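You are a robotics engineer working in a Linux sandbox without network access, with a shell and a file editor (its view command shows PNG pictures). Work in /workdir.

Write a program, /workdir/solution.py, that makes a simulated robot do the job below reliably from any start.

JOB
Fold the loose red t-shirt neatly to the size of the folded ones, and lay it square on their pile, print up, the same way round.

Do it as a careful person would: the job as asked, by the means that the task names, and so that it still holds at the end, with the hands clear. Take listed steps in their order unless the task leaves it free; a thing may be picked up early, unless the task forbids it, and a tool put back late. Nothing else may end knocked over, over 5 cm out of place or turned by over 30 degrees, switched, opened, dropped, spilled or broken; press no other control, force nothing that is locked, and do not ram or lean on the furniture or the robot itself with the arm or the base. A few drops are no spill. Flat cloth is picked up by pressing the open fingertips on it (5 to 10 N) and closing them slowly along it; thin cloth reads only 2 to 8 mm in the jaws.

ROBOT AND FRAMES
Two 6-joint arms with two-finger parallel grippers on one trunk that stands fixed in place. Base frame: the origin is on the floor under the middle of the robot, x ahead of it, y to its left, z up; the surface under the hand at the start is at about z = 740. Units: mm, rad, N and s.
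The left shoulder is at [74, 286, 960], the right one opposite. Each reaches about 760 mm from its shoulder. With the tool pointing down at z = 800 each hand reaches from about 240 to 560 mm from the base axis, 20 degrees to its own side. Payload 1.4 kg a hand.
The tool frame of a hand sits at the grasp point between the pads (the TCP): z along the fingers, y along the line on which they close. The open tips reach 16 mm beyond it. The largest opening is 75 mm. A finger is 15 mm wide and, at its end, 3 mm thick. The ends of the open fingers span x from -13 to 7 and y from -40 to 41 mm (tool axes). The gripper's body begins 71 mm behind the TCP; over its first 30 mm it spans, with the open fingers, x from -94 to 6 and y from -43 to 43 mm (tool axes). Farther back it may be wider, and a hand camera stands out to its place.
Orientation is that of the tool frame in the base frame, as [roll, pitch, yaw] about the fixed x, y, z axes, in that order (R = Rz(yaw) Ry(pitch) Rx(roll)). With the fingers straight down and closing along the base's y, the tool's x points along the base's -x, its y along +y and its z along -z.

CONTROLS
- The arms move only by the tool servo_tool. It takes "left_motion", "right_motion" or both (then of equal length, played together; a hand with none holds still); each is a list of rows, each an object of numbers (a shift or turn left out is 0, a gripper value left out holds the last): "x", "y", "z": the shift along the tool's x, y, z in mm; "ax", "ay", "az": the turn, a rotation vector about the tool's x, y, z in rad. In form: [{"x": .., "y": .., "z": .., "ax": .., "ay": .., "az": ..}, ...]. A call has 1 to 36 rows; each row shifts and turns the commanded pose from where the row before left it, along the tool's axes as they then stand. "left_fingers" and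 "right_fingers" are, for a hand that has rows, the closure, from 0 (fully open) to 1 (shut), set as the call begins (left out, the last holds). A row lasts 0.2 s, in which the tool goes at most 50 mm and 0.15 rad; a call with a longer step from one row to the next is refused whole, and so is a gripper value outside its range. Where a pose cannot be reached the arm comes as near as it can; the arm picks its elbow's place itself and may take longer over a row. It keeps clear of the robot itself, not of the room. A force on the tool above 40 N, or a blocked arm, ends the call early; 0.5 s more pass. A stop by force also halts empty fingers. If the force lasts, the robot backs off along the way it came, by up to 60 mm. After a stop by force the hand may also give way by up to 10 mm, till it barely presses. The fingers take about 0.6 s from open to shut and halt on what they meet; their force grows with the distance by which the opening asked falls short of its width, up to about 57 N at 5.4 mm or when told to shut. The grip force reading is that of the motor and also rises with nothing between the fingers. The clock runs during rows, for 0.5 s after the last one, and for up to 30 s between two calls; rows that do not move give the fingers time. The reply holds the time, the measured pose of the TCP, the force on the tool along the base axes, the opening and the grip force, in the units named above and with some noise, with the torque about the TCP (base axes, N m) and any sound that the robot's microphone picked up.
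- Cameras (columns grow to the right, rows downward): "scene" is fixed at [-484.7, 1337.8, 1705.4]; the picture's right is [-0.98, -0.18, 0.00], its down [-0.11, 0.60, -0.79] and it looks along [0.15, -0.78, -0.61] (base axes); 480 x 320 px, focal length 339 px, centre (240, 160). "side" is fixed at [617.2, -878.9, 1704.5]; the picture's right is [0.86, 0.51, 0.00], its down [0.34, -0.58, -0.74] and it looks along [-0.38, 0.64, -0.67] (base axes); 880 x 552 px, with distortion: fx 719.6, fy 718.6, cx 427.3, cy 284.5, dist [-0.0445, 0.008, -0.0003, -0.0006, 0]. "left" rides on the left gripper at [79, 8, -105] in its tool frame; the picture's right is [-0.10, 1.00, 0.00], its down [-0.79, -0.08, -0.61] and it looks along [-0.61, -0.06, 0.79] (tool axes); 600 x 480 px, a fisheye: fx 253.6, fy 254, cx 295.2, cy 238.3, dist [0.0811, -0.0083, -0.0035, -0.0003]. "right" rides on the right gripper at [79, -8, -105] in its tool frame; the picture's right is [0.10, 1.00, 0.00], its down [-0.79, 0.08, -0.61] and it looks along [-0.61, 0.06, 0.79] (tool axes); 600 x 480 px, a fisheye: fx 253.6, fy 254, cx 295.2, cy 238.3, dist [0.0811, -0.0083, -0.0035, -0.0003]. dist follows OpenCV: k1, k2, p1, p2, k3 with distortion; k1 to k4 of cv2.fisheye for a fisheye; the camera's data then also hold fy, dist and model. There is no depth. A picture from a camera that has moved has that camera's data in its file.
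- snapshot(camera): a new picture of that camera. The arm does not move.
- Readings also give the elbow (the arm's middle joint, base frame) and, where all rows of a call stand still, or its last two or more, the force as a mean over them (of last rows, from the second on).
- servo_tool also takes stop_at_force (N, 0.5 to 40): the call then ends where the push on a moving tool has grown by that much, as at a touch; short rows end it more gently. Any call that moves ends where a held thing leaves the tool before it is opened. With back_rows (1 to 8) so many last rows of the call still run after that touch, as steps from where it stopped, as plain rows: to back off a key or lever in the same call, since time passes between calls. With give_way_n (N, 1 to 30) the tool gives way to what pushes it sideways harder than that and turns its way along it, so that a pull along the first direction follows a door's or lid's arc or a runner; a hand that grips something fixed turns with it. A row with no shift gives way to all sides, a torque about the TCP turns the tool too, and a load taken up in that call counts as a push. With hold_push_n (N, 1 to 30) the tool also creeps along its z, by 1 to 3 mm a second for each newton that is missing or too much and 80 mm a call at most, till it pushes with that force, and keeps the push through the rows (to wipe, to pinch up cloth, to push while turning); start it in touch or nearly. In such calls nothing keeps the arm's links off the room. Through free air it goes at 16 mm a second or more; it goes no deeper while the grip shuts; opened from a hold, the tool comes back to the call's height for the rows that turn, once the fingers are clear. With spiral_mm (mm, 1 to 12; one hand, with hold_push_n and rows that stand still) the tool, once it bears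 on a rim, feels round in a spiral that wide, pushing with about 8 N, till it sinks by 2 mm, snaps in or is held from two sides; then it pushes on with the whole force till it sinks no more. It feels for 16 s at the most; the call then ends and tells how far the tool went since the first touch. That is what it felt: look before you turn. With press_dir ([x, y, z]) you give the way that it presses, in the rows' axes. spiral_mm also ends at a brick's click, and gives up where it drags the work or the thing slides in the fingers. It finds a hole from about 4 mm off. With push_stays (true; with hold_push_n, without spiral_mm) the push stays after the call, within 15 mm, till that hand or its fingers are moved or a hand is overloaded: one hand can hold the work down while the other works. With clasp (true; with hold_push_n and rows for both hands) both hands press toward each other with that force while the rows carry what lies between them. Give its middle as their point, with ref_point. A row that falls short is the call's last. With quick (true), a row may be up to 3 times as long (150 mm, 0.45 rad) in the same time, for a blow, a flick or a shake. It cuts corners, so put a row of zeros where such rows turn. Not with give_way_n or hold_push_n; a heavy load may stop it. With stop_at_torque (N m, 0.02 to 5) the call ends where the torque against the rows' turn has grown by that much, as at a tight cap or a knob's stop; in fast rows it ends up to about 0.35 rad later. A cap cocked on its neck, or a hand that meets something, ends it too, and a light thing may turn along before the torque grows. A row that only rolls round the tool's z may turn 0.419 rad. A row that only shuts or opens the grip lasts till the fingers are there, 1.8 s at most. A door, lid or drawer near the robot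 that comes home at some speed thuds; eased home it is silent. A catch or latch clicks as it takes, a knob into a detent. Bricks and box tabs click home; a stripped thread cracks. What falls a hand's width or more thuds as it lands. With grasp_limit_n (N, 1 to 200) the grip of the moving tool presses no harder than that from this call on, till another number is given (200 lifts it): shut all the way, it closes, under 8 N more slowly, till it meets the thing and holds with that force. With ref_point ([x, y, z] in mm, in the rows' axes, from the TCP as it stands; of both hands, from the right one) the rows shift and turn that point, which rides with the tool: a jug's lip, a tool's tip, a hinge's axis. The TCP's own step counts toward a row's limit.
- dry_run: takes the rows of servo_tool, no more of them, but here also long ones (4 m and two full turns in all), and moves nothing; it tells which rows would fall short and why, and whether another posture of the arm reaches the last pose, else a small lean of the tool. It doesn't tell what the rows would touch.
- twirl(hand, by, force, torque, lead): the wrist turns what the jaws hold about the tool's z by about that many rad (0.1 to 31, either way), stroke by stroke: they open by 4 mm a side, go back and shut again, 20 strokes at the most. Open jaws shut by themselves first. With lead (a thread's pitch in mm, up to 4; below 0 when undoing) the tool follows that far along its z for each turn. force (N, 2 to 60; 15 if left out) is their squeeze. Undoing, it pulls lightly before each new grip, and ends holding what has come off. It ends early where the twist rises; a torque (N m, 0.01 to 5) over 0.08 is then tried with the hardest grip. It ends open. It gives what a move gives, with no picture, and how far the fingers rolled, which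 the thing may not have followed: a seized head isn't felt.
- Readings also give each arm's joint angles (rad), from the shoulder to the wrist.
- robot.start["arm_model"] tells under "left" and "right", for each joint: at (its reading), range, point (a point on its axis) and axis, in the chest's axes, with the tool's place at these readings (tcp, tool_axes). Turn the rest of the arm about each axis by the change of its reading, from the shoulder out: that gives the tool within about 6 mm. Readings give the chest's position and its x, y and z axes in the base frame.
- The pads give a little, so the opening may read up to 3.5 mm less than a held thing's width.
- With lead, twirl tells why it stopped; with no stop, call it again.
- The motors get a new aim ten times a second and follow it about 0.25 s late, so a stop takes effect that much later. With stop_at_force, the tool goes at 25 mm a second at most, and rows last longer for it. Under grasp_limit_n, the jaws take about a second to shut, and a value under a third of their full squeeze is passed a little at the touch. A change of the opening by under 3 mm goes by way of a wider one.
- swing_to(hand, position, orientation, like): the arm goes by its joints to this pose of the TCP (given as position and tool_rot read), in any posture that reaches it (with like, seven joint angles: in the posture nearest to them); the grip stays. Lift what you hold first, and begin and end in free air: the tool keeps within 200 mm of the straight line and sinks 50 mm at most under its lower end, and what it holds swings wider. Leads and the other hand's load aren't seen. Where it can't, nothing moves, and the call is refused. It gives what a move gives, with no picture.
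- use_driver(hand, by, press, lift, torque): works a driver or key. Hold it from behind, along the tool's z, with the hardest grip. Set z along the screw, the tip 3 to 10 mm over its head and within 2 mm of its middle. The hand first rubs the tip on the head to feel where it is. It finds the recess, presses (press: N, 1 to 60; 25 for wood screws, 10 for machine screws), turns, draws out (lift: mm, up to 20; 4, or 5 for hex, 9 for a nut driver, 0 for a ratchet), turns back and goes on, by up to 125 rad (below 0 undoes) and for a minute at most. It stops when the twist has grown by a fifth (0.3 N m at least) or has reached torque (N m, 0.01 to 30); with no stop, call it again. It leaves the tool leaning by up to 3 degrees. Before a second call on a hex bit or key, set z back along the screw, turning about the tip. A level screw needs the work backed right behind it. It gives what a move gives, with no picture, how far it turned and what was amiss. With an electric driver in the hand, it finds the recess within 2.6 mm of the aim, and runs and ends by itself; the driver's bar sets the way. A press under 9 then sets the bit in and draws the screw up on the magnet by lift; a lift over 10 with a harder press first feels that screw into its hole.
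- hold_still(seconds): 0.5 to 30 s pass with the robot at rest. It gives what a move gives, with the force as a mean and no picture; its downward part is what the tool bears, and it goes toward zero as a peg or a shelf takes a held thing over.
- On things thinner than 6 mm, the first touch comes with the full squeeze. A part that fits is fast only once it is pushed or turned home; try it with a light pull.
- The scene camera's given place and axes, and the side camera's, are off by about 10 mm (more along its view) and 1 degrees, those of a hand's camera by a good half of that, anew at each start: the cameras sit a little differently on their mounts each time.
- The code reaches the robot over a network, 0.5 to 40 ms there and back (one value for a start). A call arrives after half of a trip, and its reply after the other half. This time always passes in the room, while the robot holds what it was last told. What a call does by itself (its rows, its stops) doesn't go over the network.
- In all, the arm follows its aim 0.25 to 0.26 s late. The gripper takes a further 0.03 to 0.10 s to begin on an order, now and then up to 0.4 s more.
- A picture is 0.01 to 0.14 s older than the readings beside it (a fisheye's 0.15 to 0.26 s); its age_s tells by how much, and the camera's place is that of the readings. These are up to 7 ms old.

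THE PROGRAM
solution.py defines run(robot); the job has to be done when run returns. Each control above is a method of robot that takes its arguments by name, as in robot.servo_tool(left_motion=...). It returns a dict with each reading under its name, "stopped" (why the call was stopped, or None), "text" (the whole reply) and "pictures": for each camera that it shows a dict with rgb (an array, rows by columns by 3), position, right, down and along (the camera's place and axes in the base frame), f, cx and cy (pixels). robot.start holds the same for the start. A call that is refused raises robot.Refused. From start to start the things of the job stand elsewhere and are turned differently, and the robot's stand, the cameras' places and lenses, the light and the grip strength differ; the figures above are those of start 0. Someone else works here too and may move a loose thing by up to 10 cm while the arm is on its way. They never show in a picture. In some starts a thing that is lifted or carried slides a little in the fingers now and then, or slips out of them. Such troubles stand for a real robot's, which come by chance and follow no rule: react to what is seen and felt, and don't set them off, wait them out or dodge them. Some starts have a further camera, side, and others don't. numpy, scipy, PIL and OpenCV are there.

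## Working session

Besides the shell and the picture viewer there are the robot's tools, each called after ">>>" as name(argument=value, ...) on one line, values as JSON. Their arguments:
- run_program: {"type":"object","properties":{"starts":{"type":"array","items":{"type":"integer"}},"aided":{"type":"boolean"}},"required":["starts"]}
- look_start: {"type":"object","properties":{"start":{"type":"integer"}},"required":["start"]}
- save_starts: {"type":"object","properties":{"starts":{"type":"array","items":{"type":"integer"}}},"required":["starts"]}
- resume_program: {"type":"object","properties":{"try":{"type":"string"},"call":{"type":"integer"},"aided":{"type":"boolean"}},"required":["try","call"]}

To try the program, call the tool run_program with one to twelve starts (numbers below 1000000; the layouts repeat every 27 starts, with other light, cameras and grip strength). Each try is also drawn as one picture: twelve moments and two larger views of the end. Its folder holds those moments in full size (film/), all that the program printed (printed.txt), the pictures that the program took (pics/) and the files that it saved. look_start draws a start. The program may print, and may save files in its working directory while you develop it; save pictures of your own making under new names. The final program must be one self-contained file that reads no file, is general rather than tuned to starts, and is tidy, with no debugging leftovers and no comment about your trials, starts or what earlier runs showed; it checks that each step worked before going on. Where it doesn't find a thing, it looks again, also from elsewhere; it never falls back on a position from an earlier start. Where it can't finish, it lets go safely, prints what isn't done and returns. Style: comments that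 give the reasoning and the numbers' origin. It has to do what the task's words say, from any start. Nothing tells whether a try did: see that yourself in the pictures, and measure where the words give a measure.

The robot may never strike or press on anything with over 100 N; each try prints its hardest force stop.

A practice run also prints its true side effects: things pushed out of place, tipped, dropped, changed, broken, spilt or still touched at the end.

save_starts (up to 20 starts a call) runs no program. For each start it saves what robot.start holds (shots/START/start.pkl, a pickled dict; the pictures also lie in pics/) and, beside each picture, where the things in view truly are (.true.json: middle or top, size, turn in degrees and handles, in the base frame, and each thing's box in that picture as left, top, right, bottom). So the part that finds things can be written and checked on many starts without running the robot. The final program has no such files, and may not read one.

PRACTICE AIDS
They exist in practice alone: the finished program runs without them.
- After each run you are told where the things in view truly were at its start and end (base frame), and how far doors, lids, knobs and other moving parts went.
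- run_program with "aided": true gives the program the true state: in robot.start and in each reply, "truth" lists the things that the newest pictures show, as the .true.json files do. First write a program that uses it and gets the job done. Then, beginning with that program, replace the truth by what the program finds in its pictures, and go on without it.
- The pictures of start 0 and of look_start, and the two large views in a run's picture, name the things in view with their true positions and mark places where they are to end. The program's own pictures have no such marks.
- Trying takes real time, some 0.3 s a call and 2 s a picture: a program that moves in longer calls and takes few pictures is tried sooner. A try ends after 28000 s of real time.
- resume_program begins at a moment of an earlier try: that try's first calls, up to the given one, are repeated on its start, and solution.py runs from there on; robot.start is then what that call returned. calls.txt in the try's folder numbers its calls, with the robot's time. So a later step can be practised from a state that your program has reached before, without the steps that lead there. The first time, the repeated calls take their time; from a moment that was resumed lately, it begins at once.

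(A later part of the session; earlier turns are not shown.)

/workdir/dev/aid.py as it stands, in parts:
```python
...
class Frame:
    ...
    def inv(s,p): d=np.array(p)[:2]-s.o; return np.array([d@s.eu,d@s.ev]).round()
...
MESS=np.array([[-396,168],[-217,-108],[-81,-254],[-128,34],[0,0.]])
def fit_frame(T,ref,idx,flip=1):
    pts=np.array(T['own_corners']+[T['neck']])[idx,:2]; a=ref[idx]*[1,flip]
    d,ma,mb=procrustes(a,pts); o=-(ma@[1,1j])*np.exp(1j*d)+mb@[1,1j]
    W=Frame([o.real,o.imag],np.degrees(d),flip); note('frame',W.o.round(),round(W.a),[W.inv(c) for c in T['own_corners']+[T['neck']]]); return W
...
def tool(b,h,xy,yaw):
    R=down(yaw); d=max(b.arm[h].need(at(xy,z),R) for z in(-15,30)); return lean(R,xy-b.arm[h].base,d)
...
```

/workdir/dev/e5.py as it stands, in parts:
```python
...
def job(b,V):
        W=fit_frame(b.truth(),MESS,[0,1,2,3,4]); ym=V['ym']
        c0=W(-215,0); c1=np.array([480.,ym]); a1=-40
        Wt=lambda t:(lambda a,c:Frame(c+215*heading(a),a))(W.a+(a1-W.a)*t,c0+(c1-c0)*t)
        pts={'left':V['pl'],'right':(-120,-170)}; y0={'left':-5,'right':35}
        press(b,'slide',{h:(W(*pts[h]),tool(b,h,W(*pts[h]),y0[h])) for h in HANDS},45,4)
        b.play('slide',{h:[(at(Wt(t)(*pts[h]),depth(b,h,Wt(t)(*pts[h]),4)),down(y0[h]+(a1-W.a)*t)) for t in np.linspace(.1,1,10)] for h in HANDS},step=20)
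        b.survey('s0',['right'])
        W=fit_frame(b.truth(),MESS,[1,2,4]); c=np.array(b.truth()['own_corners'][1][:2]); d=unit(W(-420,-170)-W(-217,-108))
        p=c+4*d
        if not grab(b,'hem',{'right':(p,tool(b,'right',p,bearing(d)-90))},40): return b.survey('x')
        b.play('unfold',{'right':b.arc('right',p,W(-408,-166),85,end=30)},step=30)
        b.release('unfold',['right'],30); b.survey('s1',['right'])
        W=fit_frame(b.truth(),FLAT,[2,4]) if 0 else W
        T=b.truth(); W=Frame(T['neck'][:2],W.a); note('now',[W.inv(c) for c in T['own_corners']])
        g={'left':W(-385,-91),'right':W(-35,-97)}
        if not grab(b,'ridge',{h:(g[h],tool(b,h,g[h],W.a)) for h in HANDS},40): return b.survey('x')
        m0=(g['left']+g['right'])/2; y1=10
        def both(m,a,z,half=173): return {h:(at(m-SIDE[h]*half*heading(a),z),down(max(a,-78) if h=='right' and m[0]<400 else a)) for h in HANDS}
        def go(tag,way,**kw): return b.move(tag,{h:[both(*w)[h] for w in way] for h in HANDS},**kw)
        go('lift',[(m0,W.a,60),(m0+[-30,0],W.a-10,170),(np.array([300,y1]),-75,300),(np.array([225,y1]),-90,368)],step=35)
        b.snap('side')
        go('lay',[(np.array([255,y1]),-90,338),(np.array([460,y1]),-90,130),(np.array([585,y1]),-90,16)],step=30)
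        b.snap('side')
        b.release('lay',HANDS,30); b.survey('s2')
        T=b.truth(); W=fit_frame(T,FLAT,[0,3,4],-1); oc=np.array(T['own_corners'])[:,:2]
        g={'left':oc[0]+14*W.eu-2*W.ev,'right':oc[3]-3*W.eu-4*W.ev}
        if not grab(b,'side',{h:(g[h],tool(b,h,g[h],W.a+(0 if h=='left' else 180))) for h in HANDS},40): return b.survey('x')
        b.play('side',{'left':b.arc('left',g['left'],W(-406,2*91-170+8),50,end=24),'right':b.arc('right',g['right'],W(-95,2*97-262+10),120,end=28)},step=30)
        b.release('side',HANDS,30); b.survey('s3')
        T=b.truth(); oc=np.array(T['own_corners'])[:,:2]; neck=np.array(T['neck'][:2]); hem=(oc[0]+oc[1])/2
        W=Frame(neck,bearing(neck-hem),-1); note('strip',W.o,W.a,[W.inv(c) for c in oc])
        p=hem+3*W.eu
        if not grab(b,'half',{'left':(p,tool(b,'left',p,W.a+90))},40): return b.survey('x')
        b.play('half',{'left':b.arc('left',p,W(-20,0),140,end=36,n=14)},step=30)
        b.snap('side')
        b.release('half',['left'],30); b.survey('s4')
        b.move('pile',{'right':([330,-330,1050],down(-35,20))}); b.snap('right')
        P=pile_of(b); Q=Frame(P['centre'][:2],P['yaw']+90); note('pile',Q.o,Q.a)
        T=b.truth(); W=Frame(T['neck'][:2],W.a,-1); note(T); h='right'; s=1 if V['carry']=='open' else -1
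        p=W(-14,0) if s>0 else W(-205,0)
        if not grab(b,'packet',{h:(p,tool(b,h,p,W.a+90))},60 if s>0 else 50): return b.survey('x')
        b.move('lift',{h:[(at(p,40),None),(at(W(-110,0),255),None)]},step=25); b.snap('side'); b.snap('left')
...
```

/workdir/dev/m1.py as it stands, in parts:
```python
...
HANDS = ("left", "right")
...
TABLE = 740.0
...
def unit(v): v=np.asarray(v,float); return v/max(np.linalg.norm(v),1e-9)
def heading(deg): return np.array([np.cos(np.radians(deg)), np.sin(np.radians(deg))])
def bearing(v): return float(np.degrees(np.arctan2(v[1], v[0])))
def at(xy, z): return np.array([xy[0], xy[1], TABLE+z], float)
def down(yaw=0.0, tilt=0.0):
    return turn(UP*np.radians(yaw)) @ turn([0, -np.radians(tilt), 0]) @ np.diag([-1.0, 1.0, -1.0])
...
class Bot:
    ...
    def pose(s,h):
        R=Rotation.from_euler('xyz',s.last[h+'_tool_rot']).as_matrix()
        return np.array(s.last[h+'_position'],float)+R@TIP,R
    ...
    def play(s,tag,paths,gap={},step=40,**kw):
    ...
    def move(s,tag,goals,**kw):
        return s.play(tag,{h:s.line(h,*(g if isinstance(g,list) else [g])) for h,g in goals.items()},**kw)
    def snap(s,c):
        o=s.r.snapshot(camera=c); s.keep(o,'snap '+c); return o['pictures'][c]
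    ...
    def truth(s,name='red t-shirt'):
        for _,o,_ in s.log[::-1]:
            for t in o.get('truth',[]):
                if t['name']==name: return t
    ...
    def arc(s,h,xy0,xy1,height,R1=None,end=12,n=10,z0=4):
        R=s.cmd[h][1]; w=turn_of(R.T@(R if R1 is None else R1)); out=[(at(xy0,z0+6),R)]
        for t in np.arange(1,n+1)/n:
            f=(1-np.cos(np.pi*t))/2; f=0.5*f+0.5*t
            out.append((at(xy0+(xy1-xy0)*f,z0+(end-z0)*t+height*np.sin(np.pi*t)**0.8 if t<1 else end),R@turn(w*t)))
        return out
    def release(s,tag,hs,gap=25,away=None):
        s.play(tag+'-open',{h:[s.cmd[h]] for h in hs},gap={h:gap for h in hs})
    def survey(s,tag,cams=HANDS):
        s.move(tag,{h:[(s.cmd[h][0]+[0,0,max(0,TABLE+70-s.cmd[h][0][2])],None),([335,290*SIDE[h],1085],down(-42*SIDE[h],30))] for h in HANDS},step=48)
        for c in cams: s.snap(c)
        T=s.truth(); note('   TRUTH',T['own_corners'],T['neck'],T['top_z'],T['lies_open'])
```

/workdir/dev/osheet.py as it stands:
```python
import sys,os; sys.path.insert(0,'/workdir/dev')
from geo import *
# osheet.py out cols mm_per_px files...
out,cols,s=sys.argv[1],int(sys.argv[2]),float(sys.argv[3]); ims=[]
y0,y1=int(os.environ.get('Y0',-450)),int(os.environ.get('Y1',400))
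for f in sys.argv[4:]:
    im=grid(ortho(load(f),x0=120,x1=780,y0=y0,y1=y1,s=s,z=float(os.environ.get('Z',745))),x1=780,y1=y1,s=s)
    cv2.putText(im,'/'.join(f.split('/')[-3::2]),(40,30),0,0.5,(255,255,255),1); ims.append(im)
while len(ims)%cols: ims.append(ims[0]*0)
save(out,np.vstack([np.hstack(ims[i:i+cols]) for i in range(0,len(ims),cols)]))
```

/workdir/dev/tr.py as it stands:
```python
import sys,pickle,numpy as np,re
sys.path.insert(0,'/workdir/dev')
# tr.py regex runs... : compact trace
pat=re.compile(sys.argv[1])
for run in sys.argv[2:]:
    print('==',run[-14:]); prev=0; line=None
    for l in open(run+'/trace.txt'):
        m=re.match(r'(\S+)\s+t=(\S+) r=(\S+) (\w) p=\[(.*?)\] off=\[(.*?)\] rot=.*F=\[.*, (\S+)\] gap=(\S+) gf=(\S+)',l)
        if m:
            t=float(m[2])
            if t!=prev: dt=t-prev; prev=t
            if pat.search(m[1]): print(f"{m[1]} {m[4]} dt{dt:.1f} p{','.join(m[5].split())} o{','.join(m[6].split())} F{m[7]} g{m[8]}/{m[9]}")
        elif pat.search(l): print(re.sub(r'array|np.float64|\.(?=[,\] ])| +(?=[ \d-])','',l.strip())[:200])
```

```bash
cd /workdir; python3 dev/tr.py 'slide|hem-|frame|now|^unfold$' runs/007_start{0,7,10}; f=""; for s in 0 7 10; do f="$f $(ls runs/007_start$s/pics/*_right.png | sed -n 2p)"; done;  for s in 0 7 10; do f="$f $(ls runs/007_start$s/pics/*_right.png | sed -n 4p)"; done; Y0=-400 Y1=400 python3 dev/osheet.py view/a.png 3 1.6 $f
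```

```text
== uns/007_start0
frame [60124]13 [([-396,169]), ([-216,-109]), ([-81,-254]), ([-128,34]), ([-0,0])]
slide-hov l dt2.2 p461,110,768 o4,-4,8 F0.0 g45.1/0.0
slide-hov r dt2.2 p520,-167,763 o-2,2,3 F0.4 g45.1/0.1
slide-dn l dt0.9 p458,113,745 o4,-4,10 F3.7 g45.1/0.0
slide-dn r dt0.9 p527,-168,742 o3,3,8 F3.2 g45.1/0.2
slide l dt2.5 p637,28,758 o7,-3,27 F2.2 g45.1/0.1
slide r dt2.5 p455,-190,743 o12,1,6 F4.9 g45.1/0.0
frame [658-139]-39 [([-404,152]), ([-204,-112]), ([-89,-252]), ([-128,35]), ([-5,2])]
hem-hov r dt2.3 p430,-94,768 o5,3,8 F0.7 g40.0/0.0
hem-dn r dt0.9 p425,-97,743 o4,2,9 F5.2 g40.0/0.0
hem-shut r dt3.1 p423,-98,743 o2,1,9 F3.7 g4.2/25.4
unfold r dt2.7 p240,-9,775 o3,3,5 F0.0 g4.2/24.8
now [([-199,271]), ([-259,8]), ([-156,-157]), ([-100,85])]
== uns/007_start7
frame [566-78]-17 [([-397,169]), ([-217,-109]), ([-81,-254]), ([-128,34]), ([0,1])]
slide-hov l dt1.8 p312,108,765 o1,-5,5 F1.3 g45.0/0.1
slide-hov r dt1.8 p407,-206,765 o4,1,5 F1.4 g45.0/0.0
slide-dn l dt0.9 p312,113,743 o2,-5,5 F0.6 g45.0/0.2
slide-dn r dt0.9 p401,-207,742 o2,0,5 F1.7 g45.0/0.1
slide l dt2.4 p483,117,743 o-3,-2,8 F0.8 g45.0/0.0
slide r dt2.4 p439,-211,742 o-4,0,5 F1.6 g45.0/0.0
frame [637-141]-36 [([-371,181]), ([-215,-108]), ([-82,-254]), ([-126,35]), ([-1,0])]
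hem-hov r dt2.5 p397,-98,764 o1,4,4 F0.6 g40.0/0.0
hem-dn r dt1.0 p397,-101,743 o1,4,8 F8.1 g40.0/0.7
hem-shut r dt3.6 p395,-101,743 o0,4,9 F7.5 g4.3/27.2
unfold r dt2.6 p215,-33,773 o5,4,3 F1.2 g4.3/27.4
now [([-177,306]), ([-262,23]), ([-188,-134]), ([-95,91])]
== ns/007_start10
frame [701-25]4 [([-397,169]), ([-217,-109]), ([-81,-255]), ([-127,35]), ([0,0])]
slide-hov l dt2.4 p394,60,766 o1,-2,6 F1.5 g45.0/0.1
slide-hov r dt2.4 p587,-202,762 o-7,1,2 F-0.6 g45.0/0.1
slide-dn l dt1.1 p394,61,743 o1,-3,7 F2.9 g45.0/0.0
slide-dn r dt1.1 p604,-201,749 o5,4,17 F3.2 g45.0/0.2
slide l dt2.2 p482,115,743 o-3,-4,8 F0.7 g45.0/0.1
slide r dt2.2 p444,-212,734 o0,-1,-3 F0.1 g45.0/0.0
frame [687-99]-23 [([-360,186]), ([-213,-106]), ([-82,-256]), ([-130,30]), ([-3,-0])]
hem-hov r dt2.5 p448,-108,769 o3,3,9 F0.5 g40.0/0.1
hem-dn r dt1.0 p445,-112,741 o2,3,8 F2.5 g40.0/0.0
hem-shut r dt3.1 p446,-113,741 o3,1,7 F2.3 g3.2/26.4
unfold r dt2.6 p251,-85,775 o4,4,5 F1.4 g3.2/25.9
now [([-202,331]), ([-249,71]), ([-214,-81]), ([-87,97])]
```

View /workdir/view/a.png

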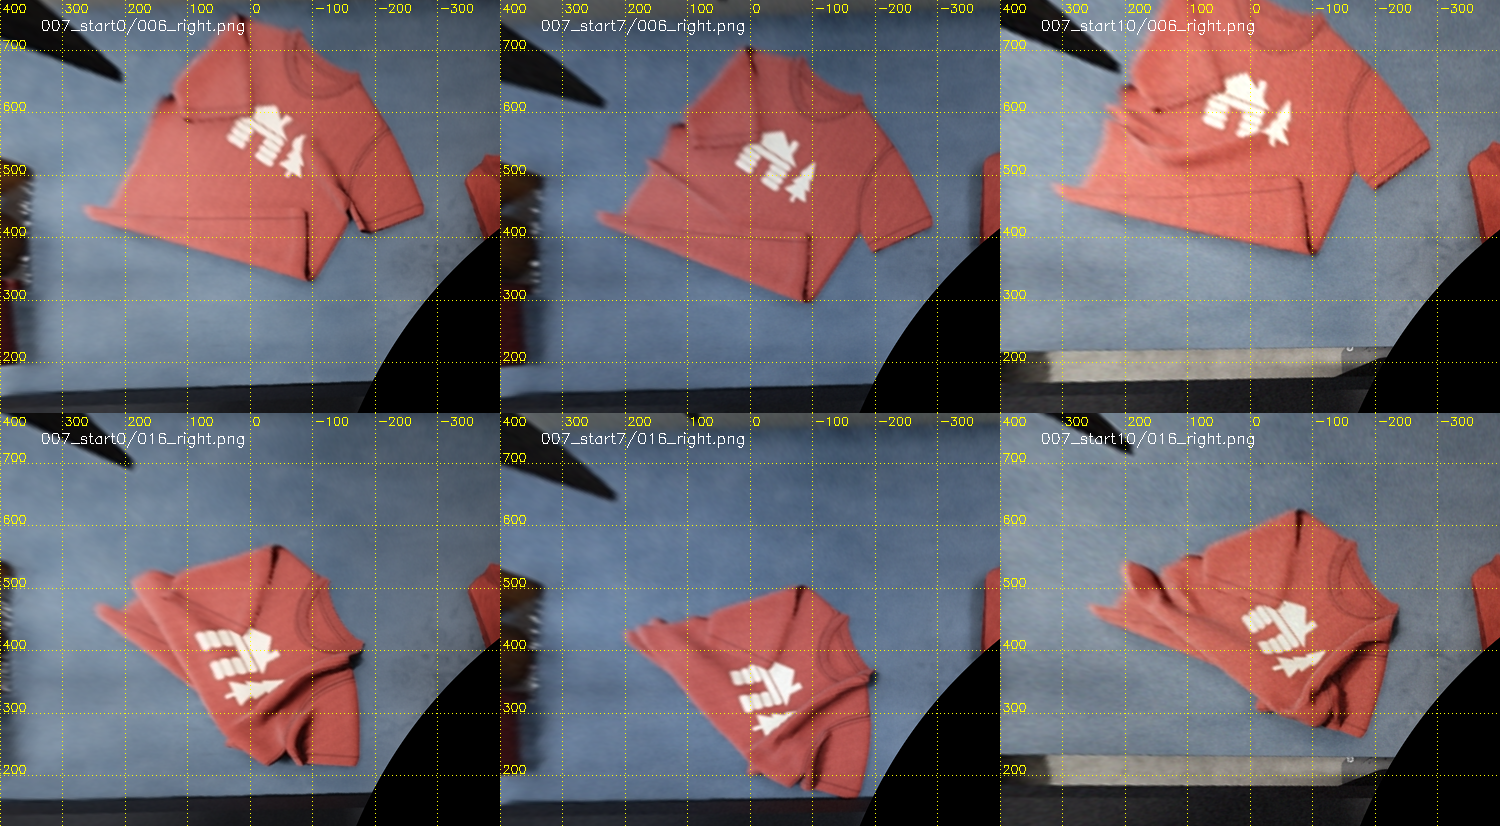

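```bash
cd /workdir/dev; cat >> aid.py <<'E'
def hover(b,tag,g,gap):
    b.move(tag+'-hov',{h:[(at(xy,max(55,min(b.cmd[h][0][2]-TABLE,90))),R),(at(xy,18),R)] for h,(xy,R) in g.items()},gap=gap if isinstance(gap,dict) else {h:gap for h in g},step=48)
    fix={h:(b.cmd[h][0]+np.r_[0.9*(xy-b.pose(h)[0][:2]),TABLE+12-b.pose(h)[0][2]],None) for h,(xy,R) in g.items()}
    b.move(tag+'-fix',fix)
def push(b,tag,paths,F,**kw):
    ok=b.play(tag,paths,hold_push_n=F,**kw)
    return ok
def bear(b,tag,hs,F,**kw): return push(b,tag,{h:[b.cmd[h]] for h in hs},F,**kw)
def unpress(b,hs,dz=22,tag='off'):
    for h in hs: b.cmd[h]=(np.r_[b.cmd[h][0][:2],b.pose(h)[0][2]-10],b.cmd[h][1])
    b.move(tag,{h:(b.cmd[h][0]+[0,0,dz+10],None) for h in hs},step=25)
    for h in hs: b.cmd[h]=(b.pose(h)[0]+[0,0,3],b.cmd[h][1])
def grab(b,tag,g,G,F=5,look=True):
    hover(b,tag,g,G); bear(b,tag+'-dn',g,F)
    if look:
        for h in g: b.snap(h)
    bear(b,tag+'-shut',g,F,gap={h:0 for h in g},grasp_limit_n=25)
    unpress(b,g,14,tag+'-up')
    if min(b.last[h+'_finger_gap'] for h in g)<0.8:
        print('missed',tag); b.release(tag,g,G); return False
    return True
def glide(b,h,pts,Rs):
    z=b.cmd[h][0][2]; off=b.cmd[h][0][:2]-pts[0]
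    return [(np.r_[p+off*(1-i/(len(pts)-1)),z],R) for i,(p,R) in enumerate(zip(pts,Rs))][1:]
E
python3 - <<'E'
s=open('e5.py').read()
a=s.index("VAR="); c=s.index("def run")
s=s[:a]+"VAR={0:dict(carry='fold',ym=0,gap=8,F=2,start=22),7:dict(carry='open',ym=-20,gap=25,F=4,start=30),10:dict(carry='fold',ym=-20,gap=0,F=2,start=-15)}\n"+s[c:]
a=s.index("        c0=W(-215,0)"); c=s.index("        g={'left':W(-385,-91)")
s=s[:a]+'''        c0=W(-215,0); c1=np.array([480.,ym]); a1=-50
        Wt=lambda t:(lambda a,c:Frame(c+215*heading(a),a))(W.a+(a1-W.a)*t,c0+(c1-c0)*t)
        pts={'left':(-175,125),'right':(-120,-170)}; y0={'left':-5,'right':35}; ts=np.linspace(0,1,11)
        hover(b,'slide',{h:(W(*pts[h]),tool(b,h,W(*pts[h]),y0[h])) for h in HANDS},20)
        push(b,'slide',{h:glide(b,h,[Wt(t)(*pts[h]) for t in ts],[down(y0[h]+(a1-W.a)*t*.6) for t in ts]) for h in HANDS},3,step=20)
        unpress(b,HANDS)
        b.survey('s0',['right'])
        W=fit_frame(b.truth(),MESS,[1,2,4]); c=np.array(b.truth()['own_corners'][1][:2]); d=unit(W(-420,-170)-W(-217,-108))
        p=c+V['start']*d; e=W(-420,-170)+5*d; pin=c-165*d
        hover(b,'brush',{'left':(p,tool(b,'left',p,bearing(-d))),'right':(pin,tool(b,'right',pin,20))},{'left':V['gap'],'right':30})
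        bear(b,'pin',['right'],8,push_stays=True)
        push(b,'brush1',{'left':glide(b,'left',[p+(e-p)*t*.6 for t in ts],[down(bearing(-d),-12*t) for t in ts])},V['F'],step=20)
        b.snap('left'); q=b.cmd['left'][0][:2]
        push(b,'brush2',{'left':glide(b,'left',[q+(e-q)*t for t in ts],[down(bearing(-d),-12-8*t) for t in ts])},V['F'],step=20)
        b.snap('left')
        unpress(b,HANDS); b.survey('s1',['right'])
        T=b.truth(); W=fit_frame(T,MESS,[2,3,4])
        if W.inv(T['own_corners'][1])[0]>-380: return print('not unfolded')
'''+s[c:]
s=s.replace("b.arc('left',g['left'],W(-406,2*91-170+8),50,end=24)","b.arc('left',g['left'],W(-406,2*91-170+8),50,end=24)[1:]").replace("120,end=28)}","120,end=28)[1:]}").replace("140,end=36,n=14)}","140,end=36,n=14)[1:]}")
open('e6.py','w').write(s)
E
cat m1.py aid.py e6.py > ../solution.py; python3 fake.py 0 7 10
```

```text
not unfolded
not unfolded
not unfolded
```

>>> run_program(starts=[0,7,10], aided=true)

```text
start 0: the program ran to its end; ended at 21 s after 16 calls; force stops 0; side effects: none; picture: runs/008_start0/film.png
truly, at the start (base frame, mm): red t-shirt middle [416.0, -30.0, 744.0], its own corners (two of the hem, then the upper outer ends) [[177.0, 99.0, 756.0], [415.0, -131.0, 749.0], [579.0, -242.0, 743.0], [469.0, 28.0, 748.0]], the middle of its top edge [601.0, 24.0, 742.0], 82% lying open; red tape gun middle [355.0, 385.0, 769.0], turned 0.0 degrees; folded red t-shirt middle [400.0, -462.0, 771.0], turned -73.0 degrees; folded red t-shirt middle [409.0, -451.0, 750.0], turned -75.0 degrees
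truly, at the end (base frame, mm): red t-shirt middle [458.0, -23.0, 744.0], its own corners (two of the hem, then the upper outer ends) [[451.0, 212.0, 755.0], [249.0, -21.0, 757.0], [386.0, -260.0, 742.0], [548.0, -36.0, 752.0]], the middle of its top edge [613.0, -153.0, 742.0], 84% lying open; red tape gun middle [355.0, 385.0, 769.0], turned 0.0 degrees; folded red t-shirt middle [400.0, -462.0, 771.0], turned -73.0 degrees; folded red t-shirt middle [409.0, -451.0, 750.0], turned -75.0 degrees; brown carton right wall middle [337.0, 565.0, 744.0], turned to 2.0 degrees (shut 90.0, open 0.0); brown carton right bottom flap middle [259.0, 565.0, 744.0], turned to -0.0 degrees (shut 90.0, open 0.0)
truly, parts that move: brown carton right wall turns from 90 (shut) to 0 (open) degrees: 2 at the start, 2 to 2 on the way, 2 at the end; brown carton right bottom flap turns from 90 (shut) to 0 (open) degrees: -0 at the start, -0 to -0 on the way, -0 at the end
not unfolded

start 7: the program ran to its end; ended at 20 s after 16 calls; force stops 0; side effects: none; picture: runs/008_start7/film.png
truly, at the start (base frame, mm): red t-shirt middle [378.0, -34.0, 744.0], its own corners (two of the hem, then the upper outer ends) [[235.0, 197.0, 756.0], [327.0, -121.0, 749.0], [416.0, -299.0, 743.0], [454.0, -9.0, 749.0]], the middle of its top edge [567.0, -78.0, 742.0], 81% lying open; folded red t-shirt middle [399.0, -470.0, 771.0], turned -94.0 degrees; folded red t-shirt middle [409.0, -471.0, 750.0], turned -97.0 degrees; red tape gun middle [356.0, 385.0, 769.0], turned 0.0 degrees
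truly, at the end (base frame, mm): red t-shirt middle [460.0, -39.0, 744.0], its own corners (two of the hem, then the upper outer ends) [[463.0, 198.0, 755.0], [249.0, -28.0, 753.0], [364.0, -267.0, 741.0], [552.0, -61.0, 751.0]], the middle of its top edge [608.0, -179.0, 742.0], 84% lying open; red tape gun middle [356.0, 385.0, 769.0], turned 0.0 degrees; folded red t-shirt middle [399.0, -470.0, 771.0], turned -94.0 degrees; folded red t-shirt middle [409.0, -471.0, 750.0], turned -97.0 degrees
truly, parts that move: brown carton right wall turns from 90 (shut) to 0 (open) degrees: 2 at the start, 2 to 2 on the way, 2 at the end
not unfolded

start 10: the program ran to its end; ended at 22 s after 16 calls; force stops 0; side effects: none; picture: runs/008_start10/film.png
truly, at the start (base frame, mm): red t-shirt middle [509.0, -50.0, 744.0], its own corners (two of the hem, then the upper outer ends) [[292.0, 113.0, 756.0], [492.0, -150.0, 750.0], [639.0, -285.0, 743.0], [571.0, 0.0, 749.0]], the middle of its top edge [701.0, -25.0, 742.0], 82% lying open; folded red t-shirt middle [394.0, -468.0, 771.0], turned -80.0 degrees; folded red t-shirt middle [405.0, -456.0, 750.0], turned -82.0 degrees; red tape gun middle [406.0, 385.0, 769.0], turned 0.0 degrees
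truly, at the end (base frame, mm): red t-shirt middle [535.0, -59.0, 744.0], its own corners (two of the hem, then the upper outer ends) [[380.0, 161.0, 756.0], [490.0, -147.0, 750.0], [592.0, -315.0, 742.0], [613.0, -36.0, 749.0]], the middle of its top edge [725.0, -90.0, 742.0], 79% lying open; folded red t-shirt middle [394.0, -468.0, 771.0], turned -80.0 degrees; folded red t-shirt middle [405.0, -456.0, 750.0], turned -82.0 degrees; red tape gun middle [406.0, 385.0, 769.0], turned 0.0 degrees
brush-hov None ['left hand out of reach, approached as far as the arm can: row 11 (row 11: the arm would meet the other arm; short by 13.0 mm and 0.017 rad)', 'right hand out of reach, approached as far as the arm can: row 11 (row 11: the arm would meet the other arm; short by 8.0 mm and 0.017 rad)']
brush-fix None ['right hand out of reach, approached as far as the arm can: row 1 (row 1: the arm would meet the other arm; short by 25.0 mm and 0.0 rad)']
not unfolded
```

```bash
cd /workdir; ls; ls dev runs; cat dev/m1.py
```

```text
dev
pics
runs
shots
solution.py
start0
view
dev:
aid.py
ba.py
crop.py
e1.py
e2.py
e3.py
e4.py
e5.py
e6.py
fake.py
fit1.py
geo.py
lay.py
lib0.py
m1.py
osheet.py
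pnp.pkl
pnp.py
sheet.py
tr.py

runs:
003_start0
004_start0
004_start5
004_start6
005_start0
005_start1
005_start10
005_start15
005_start20
005_start5
005_start6
005_start7
006_start0
006_start13
006_start14
006_start6
006_start7
006_start9
007_start0
007_start10
007_start7
008_start0
008_start10
008_start7
import time, pickle
import cv2
import numpy as np
from scipy.spatial.transform import Rotation

_F=[]
def note(*a):
    if not _F: _F.append(open('trace.txt','w'))
    print(*a,file=_F[0]); _F[0].flush()
HANDS = ("left", "right")
SIDE = {"left": 1.0, "right": -1.0}
TABLE = 740.0
TIP = np.array([-3.0, 0.0, 16.0])
UP = np.array([0.0, 0.0, 1.0])

def turn(v): return cv2.Rodrigues(np.asarray(v, float))[0]
def turn_of(R): return Rotation.from_matrix(R).as_rotvec()
def unit(v): v=np.asarray(v,float); return v/max(np.linalg.norm(v),1e-9)
def heading(deg): return np.array([np.cos(np.radians(deg)), np.sin(np.radians(deg))])
def bearing(v): return float(np.degrees(np.arctan2(v[1], v[0])))
def at(xy, z): return np.array([xy[0], xy[1], TABLE+z], float)
def down(yaw=0.0, tilt=0.0):
    return turn(UP*np.radians(yaw)) @ turn([0, -np.radians(tilt), 0]) @ np.diag([-1.0, 1.0, -1.0])
def lean(R, toward, deg):
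    """swing the fingertips by deg toward a level direction"""
    t=unit([toward[0],toward[1],0]); return turn(np.cross(t,UP)*np.radians(deg))@R

class Arm:
    def __init__(self, model, chest):
        self.used = k = [i for i, a in enumerate(model["axis"]) if np.any(a)]
        self.q0 = np.array(model["at"])[k]
        self.axis = np.array([unit(a) for a in np.array(model["axis"])[k]])
        self.point = P = np.array(model["point"])[k] + chest
        self.range = np.array(model["range"])[k]
        self.tcp = np.array(model["tcp"]) + chest
        self.R0 = np.array(model["tool_axes"]).T
        self.base = P[0, :2]
        centre = P[5] + self.axis[5] * ((P[4] - P[5]) @ self.axis[5])
        self.centre = self.R0.T @ (centre - self.tcp)
        self.links = [np.linalg.norm(P[1, :2] - self.base)] + [np.linalg.norm(a - b) for a, b in ((P[1], P[2]), (P[2], P[3]), (P[3], centre))]
        self.wrist0 = self.q0[3] - self.posture(self.tcp, self.R0)[1]
    def posture(self, p, R):
        offset, upper, fore, wrist = self.links
        c = p + R @ self.centre
        out = np.append(unit(c[:2] - self.base), 0.0)
        pitch = np.arctan2(R[:, 2] @ out, -R[2, 2])
        r = np.linalg.norm(c[:2] - self.base) - offset - wrist * np.sin(pitch)
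        h = c[2] + wrist * np.cos(pitch) - self.point[1, 2]
        span = np.hypot(r, h)
        rise = np.arctan2(h, r) - np.arccos(np.clip((fore**2 + span**2 - upper**2) / (2 * fore * span), -1, 1))
        hinge = unit(out * np.cos(pitch) + UP * np.sin(pitch))
        roll = np.arctan2(hinge @ R[:, 1], -hinge @ R[:, 0])
        return span, rise - pitch, roll
    def reaches(self, p, R):
        span, bend, roll = self.posture(p, R)
        return (span < self.links[1] + self.links[2] - 12 and abs(bend + self.wrist0) < self.range[3, 1] - 0.05
                and abs(roll) < self.range[5, 1] - 0.05)
    def forward(self, q):
        R, t = np.eye(3), np.zeros(3)
        for axis, point, angle in zip(self.axis, self.point, q - self.q0):
            step = turn(axis * angle)
            t, R = t + R @ (point - step @ point), R @ step
        return R @ self.tcp + t, R @ self.R0
    def need(self, tip, R):
        for deg in range(0, 90, 2):
            Q = lean(R, tip[:2]-self.base, deg)
            if self.reaches(tip-Q@TIP, Q): return deg
        return 90

class Bot:
    """poses are (fingertip point, R)"""
    def __init__(s,robot):
        s.r=robot; s.last=dict(robot.start); s.log=[]; s.t0=time.time()
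        s.arm={h:Arm(robot.start['arm_model'][h],np.array(robot.start['chest position'])) for h in HANDS}
        s.cmd={h:s.pose(h) for h in HANDS}
        s.keep(robot.start)
    def keep(s,o,tag=''):
        s.last.update(o); s.log.append((tag,{k:v for k,v in o.items() if k!='pictures'},dict(s.cmd)))
    def pose(s,h):
        R=Rotation.from_euler('xyz',s.last[h+'_tool_rot']).as_matrix()
        return np.array(s.last[h+'_position'],float)+R@TIP,R
    def show(s,tag,hs=HANDS):
        for h in hs:
            p,R=s.pose(h)
            note(f"{tag:10s} t={s.last['clock']:.1f} r={time.time()-s.t0:.0f} {h[0]} p={p.round().astype(int)} off={(p-s.cmd[h][0]).round().astype(int)} rot={np.degrees(turn_of(R@s.cmd[h][1].T)).round(1)} F={s.last[h+'_force']} gap={s.last[h+'_finger_gap']} gf={s.last[h+'_finger_force']} {s.last.get('stopped') or ''}")
    def reachable(s,h,path):
        need=np.array([s.arm[h].need(p,R) for p,R in path],float)
        i=np.arange(len(path)); need=(need[None]-4*np.abs(i[None]-i[:,None])).max(1)
        return [(p,lean(R,p[:2]-s.arm[h].base,d)) for (p,R),d in zip(path,need)]
    def play(s,tag,paths,gap={},step=40,**kw):
        n=max(len(v) for v in paths.values())
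        paths={h:[s.cmd[h]]+s.reachable(h,[(np.array(p,float),R) for p,R in v]+[v[-1]]*(n-len(v))) for h,v in paths.items()}
        tcp=lambda q:q[0]-q[1]@TIP
        cost=np.max([[max(np.linalg.norm(tcp(a)-tcp(b))/step,np.linalg.norm(turn_of(a[1].T@b[1]))/0.135,1e-3) for a,b in zip(v,v[1:])] for v in paths.values()],0)
        cum=np.r_[0,np.cumsum(cost)]; m=int(np.ceil(cum[-1]-1e-6)); ts=np.interp(np.linspace(0,cum[-1],m+1)[1:],cum,np.arange(n+1))
        def sample(v,t):
            i=min(int(t),n-1); f=t-i; (p,R),(p2,R2)=v[i],v[i+1]
            return p+(p2-p)*f,R@turn(turn_of(R.T@R2)*f)
        for a in range(0,m,36):
            args=dict(kw)
            for h,v in paths.items():
                rows=[]
                for t in ts[a:a+36]:
                    q=sample(v,t); c=s.cmd[h]
                    rows.append(dict(zip(('x','y','z','ax','ay','az'),map(float,np.r_[c[1].T@(tcp(q)-tcp(c)),turn_of(c[1].T@q[1])].round(5)))))
                    s.cmd[h]=q
                args[h+'_motion']=rows
                if h in gap: args[h+'_fingers']=float(1-gap[h]/75)
            o=s.r.servo_tool(**args); s.keep(o,tag)
            short=[l for l in o['text'].split('\n') if 'out of reach' in l or 'short' in l]
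            if o['stopped'] or short:
                s.show(tag+'!',list(paths)); note('   ',short); print(tag,o['stopped'],short)
                for h in paths: s.cmd[h]=s.pose(h)
                return False
        s.show(tag,list(paths))
        return True
    def line(s,h,*goals,start=None,n=6):
        out=[]; p,R=start or s.cmd[h]
        for p2,R2 in goals:
            p2=np.array(p2,float); R2=R if R2 is None else R2; w=turn_of(R.T@R2)
            out+=[(p+(p2-p)*t,R@turn(w*t)) for t in np.arange(1,n+1)/n]; p,R=p2,R2
        return out
    def move(s,tag,goals,**kw):
        return s.play(tag,{h:s.line(h,*(g if isinstance(g,list) else [g])) for h,g in goals.items()},**kw)
    def snap(s,c):
        o=s.r.snapshot(camera=c); s.keep(o,'snap '+c); return o['pictures'][c]
    def dump(s): pickle.dump(s.log,open('log.pkl','wb'))
    def truth(s,name='red t-shirt'):
        for _,o,_ in s.log[::-1]:
            for t in o.get('truth',[]):
                if t['name']==name: return t
    def grip_pose(s,h,xy,yaw=None,tilt=0):
        A=s.arm[h]; az=bearing(xy-A.base)
        R=down(az if yaw is None else yaw,tilt)
        if not A.reaches(at(xy,-25)-R@TIP,R) or not A.reaches(at(xy,30)-R@TIP,R):
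            tilt=max(A.need(at(xy,z),down(az)) for z in (-25,30)); R=down(az,tilt)
        return R
    def pinch(s,tag,goals,gap=32,force=6,push=False):
        """goals: hand -> (xy, R)"""
        s.move(tag+'-hov',{h:[(at(xy,max(60,min(s.cmd[h][0][2]-TABLE,90))),R),(at(xy,22),R)] for h,(xy,R) in goals.items()},gap={h:gap for h in goals},step=48)
        g={}
        for h,(xy,R) in goals.items():
            r=np.linalg.norm(xy-s.arm[h].base); off=s.pose(h)[0]-s.cmd[h][0]; off[2]=0
            g[h]=(at(xy,4-force*(0.5+(r/350)**2))-0.7*off,R)
        s.move(tag+'-dn',g,step=14)
        s.play(tag+'-shut',{h:[s.cmd[h]] for h in goals},gap={h:0 for h in goals},**(dict(hold_push_n=force) if push else {}))
    def arc(s,h,xy0,xy1,height,R1=None,end=12,n=10,z0=4):
        R=s.cmd[h][1]; w=turn_of(R.T@(R if R1 is None else R1)); out=[(at(xy0,z0+6),R)]
        for t in np.arange(1,n+1)/n:
            f=(1-np.cos(np.pi*t))/2; f=0.5*f+0.5*t
            out.append((at(xy0+(xy1-xy0)*f,z0+(end-z0)*t+height*np.sin(np.pi*t)**0.8 if t<1 else end),R@turn(w*t)))
        return out
    def release(s,tag,hs,gap=25,away=None):
        s.play(tag+'-open',{h:[s.cmd[h]] for h in hs},gap={h:gap for h in hs})
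    def survey(s,tag,cams=HANDS):
        s.move(tag,{h:[(s.cmd[h][0]+[0,0,max(0,TABLE+70-s.cmd[h][0][2])],None),([335,290*SIDE[h],1085],down(-42*SIDE[h],30))] for h in HANDS},step=48)
        for c in cams: s.snap(c)
        T=s.truth(); note('   TRUTH',T['own_corners'],T['neck'],T['top_z'],T['lies_open'])
```

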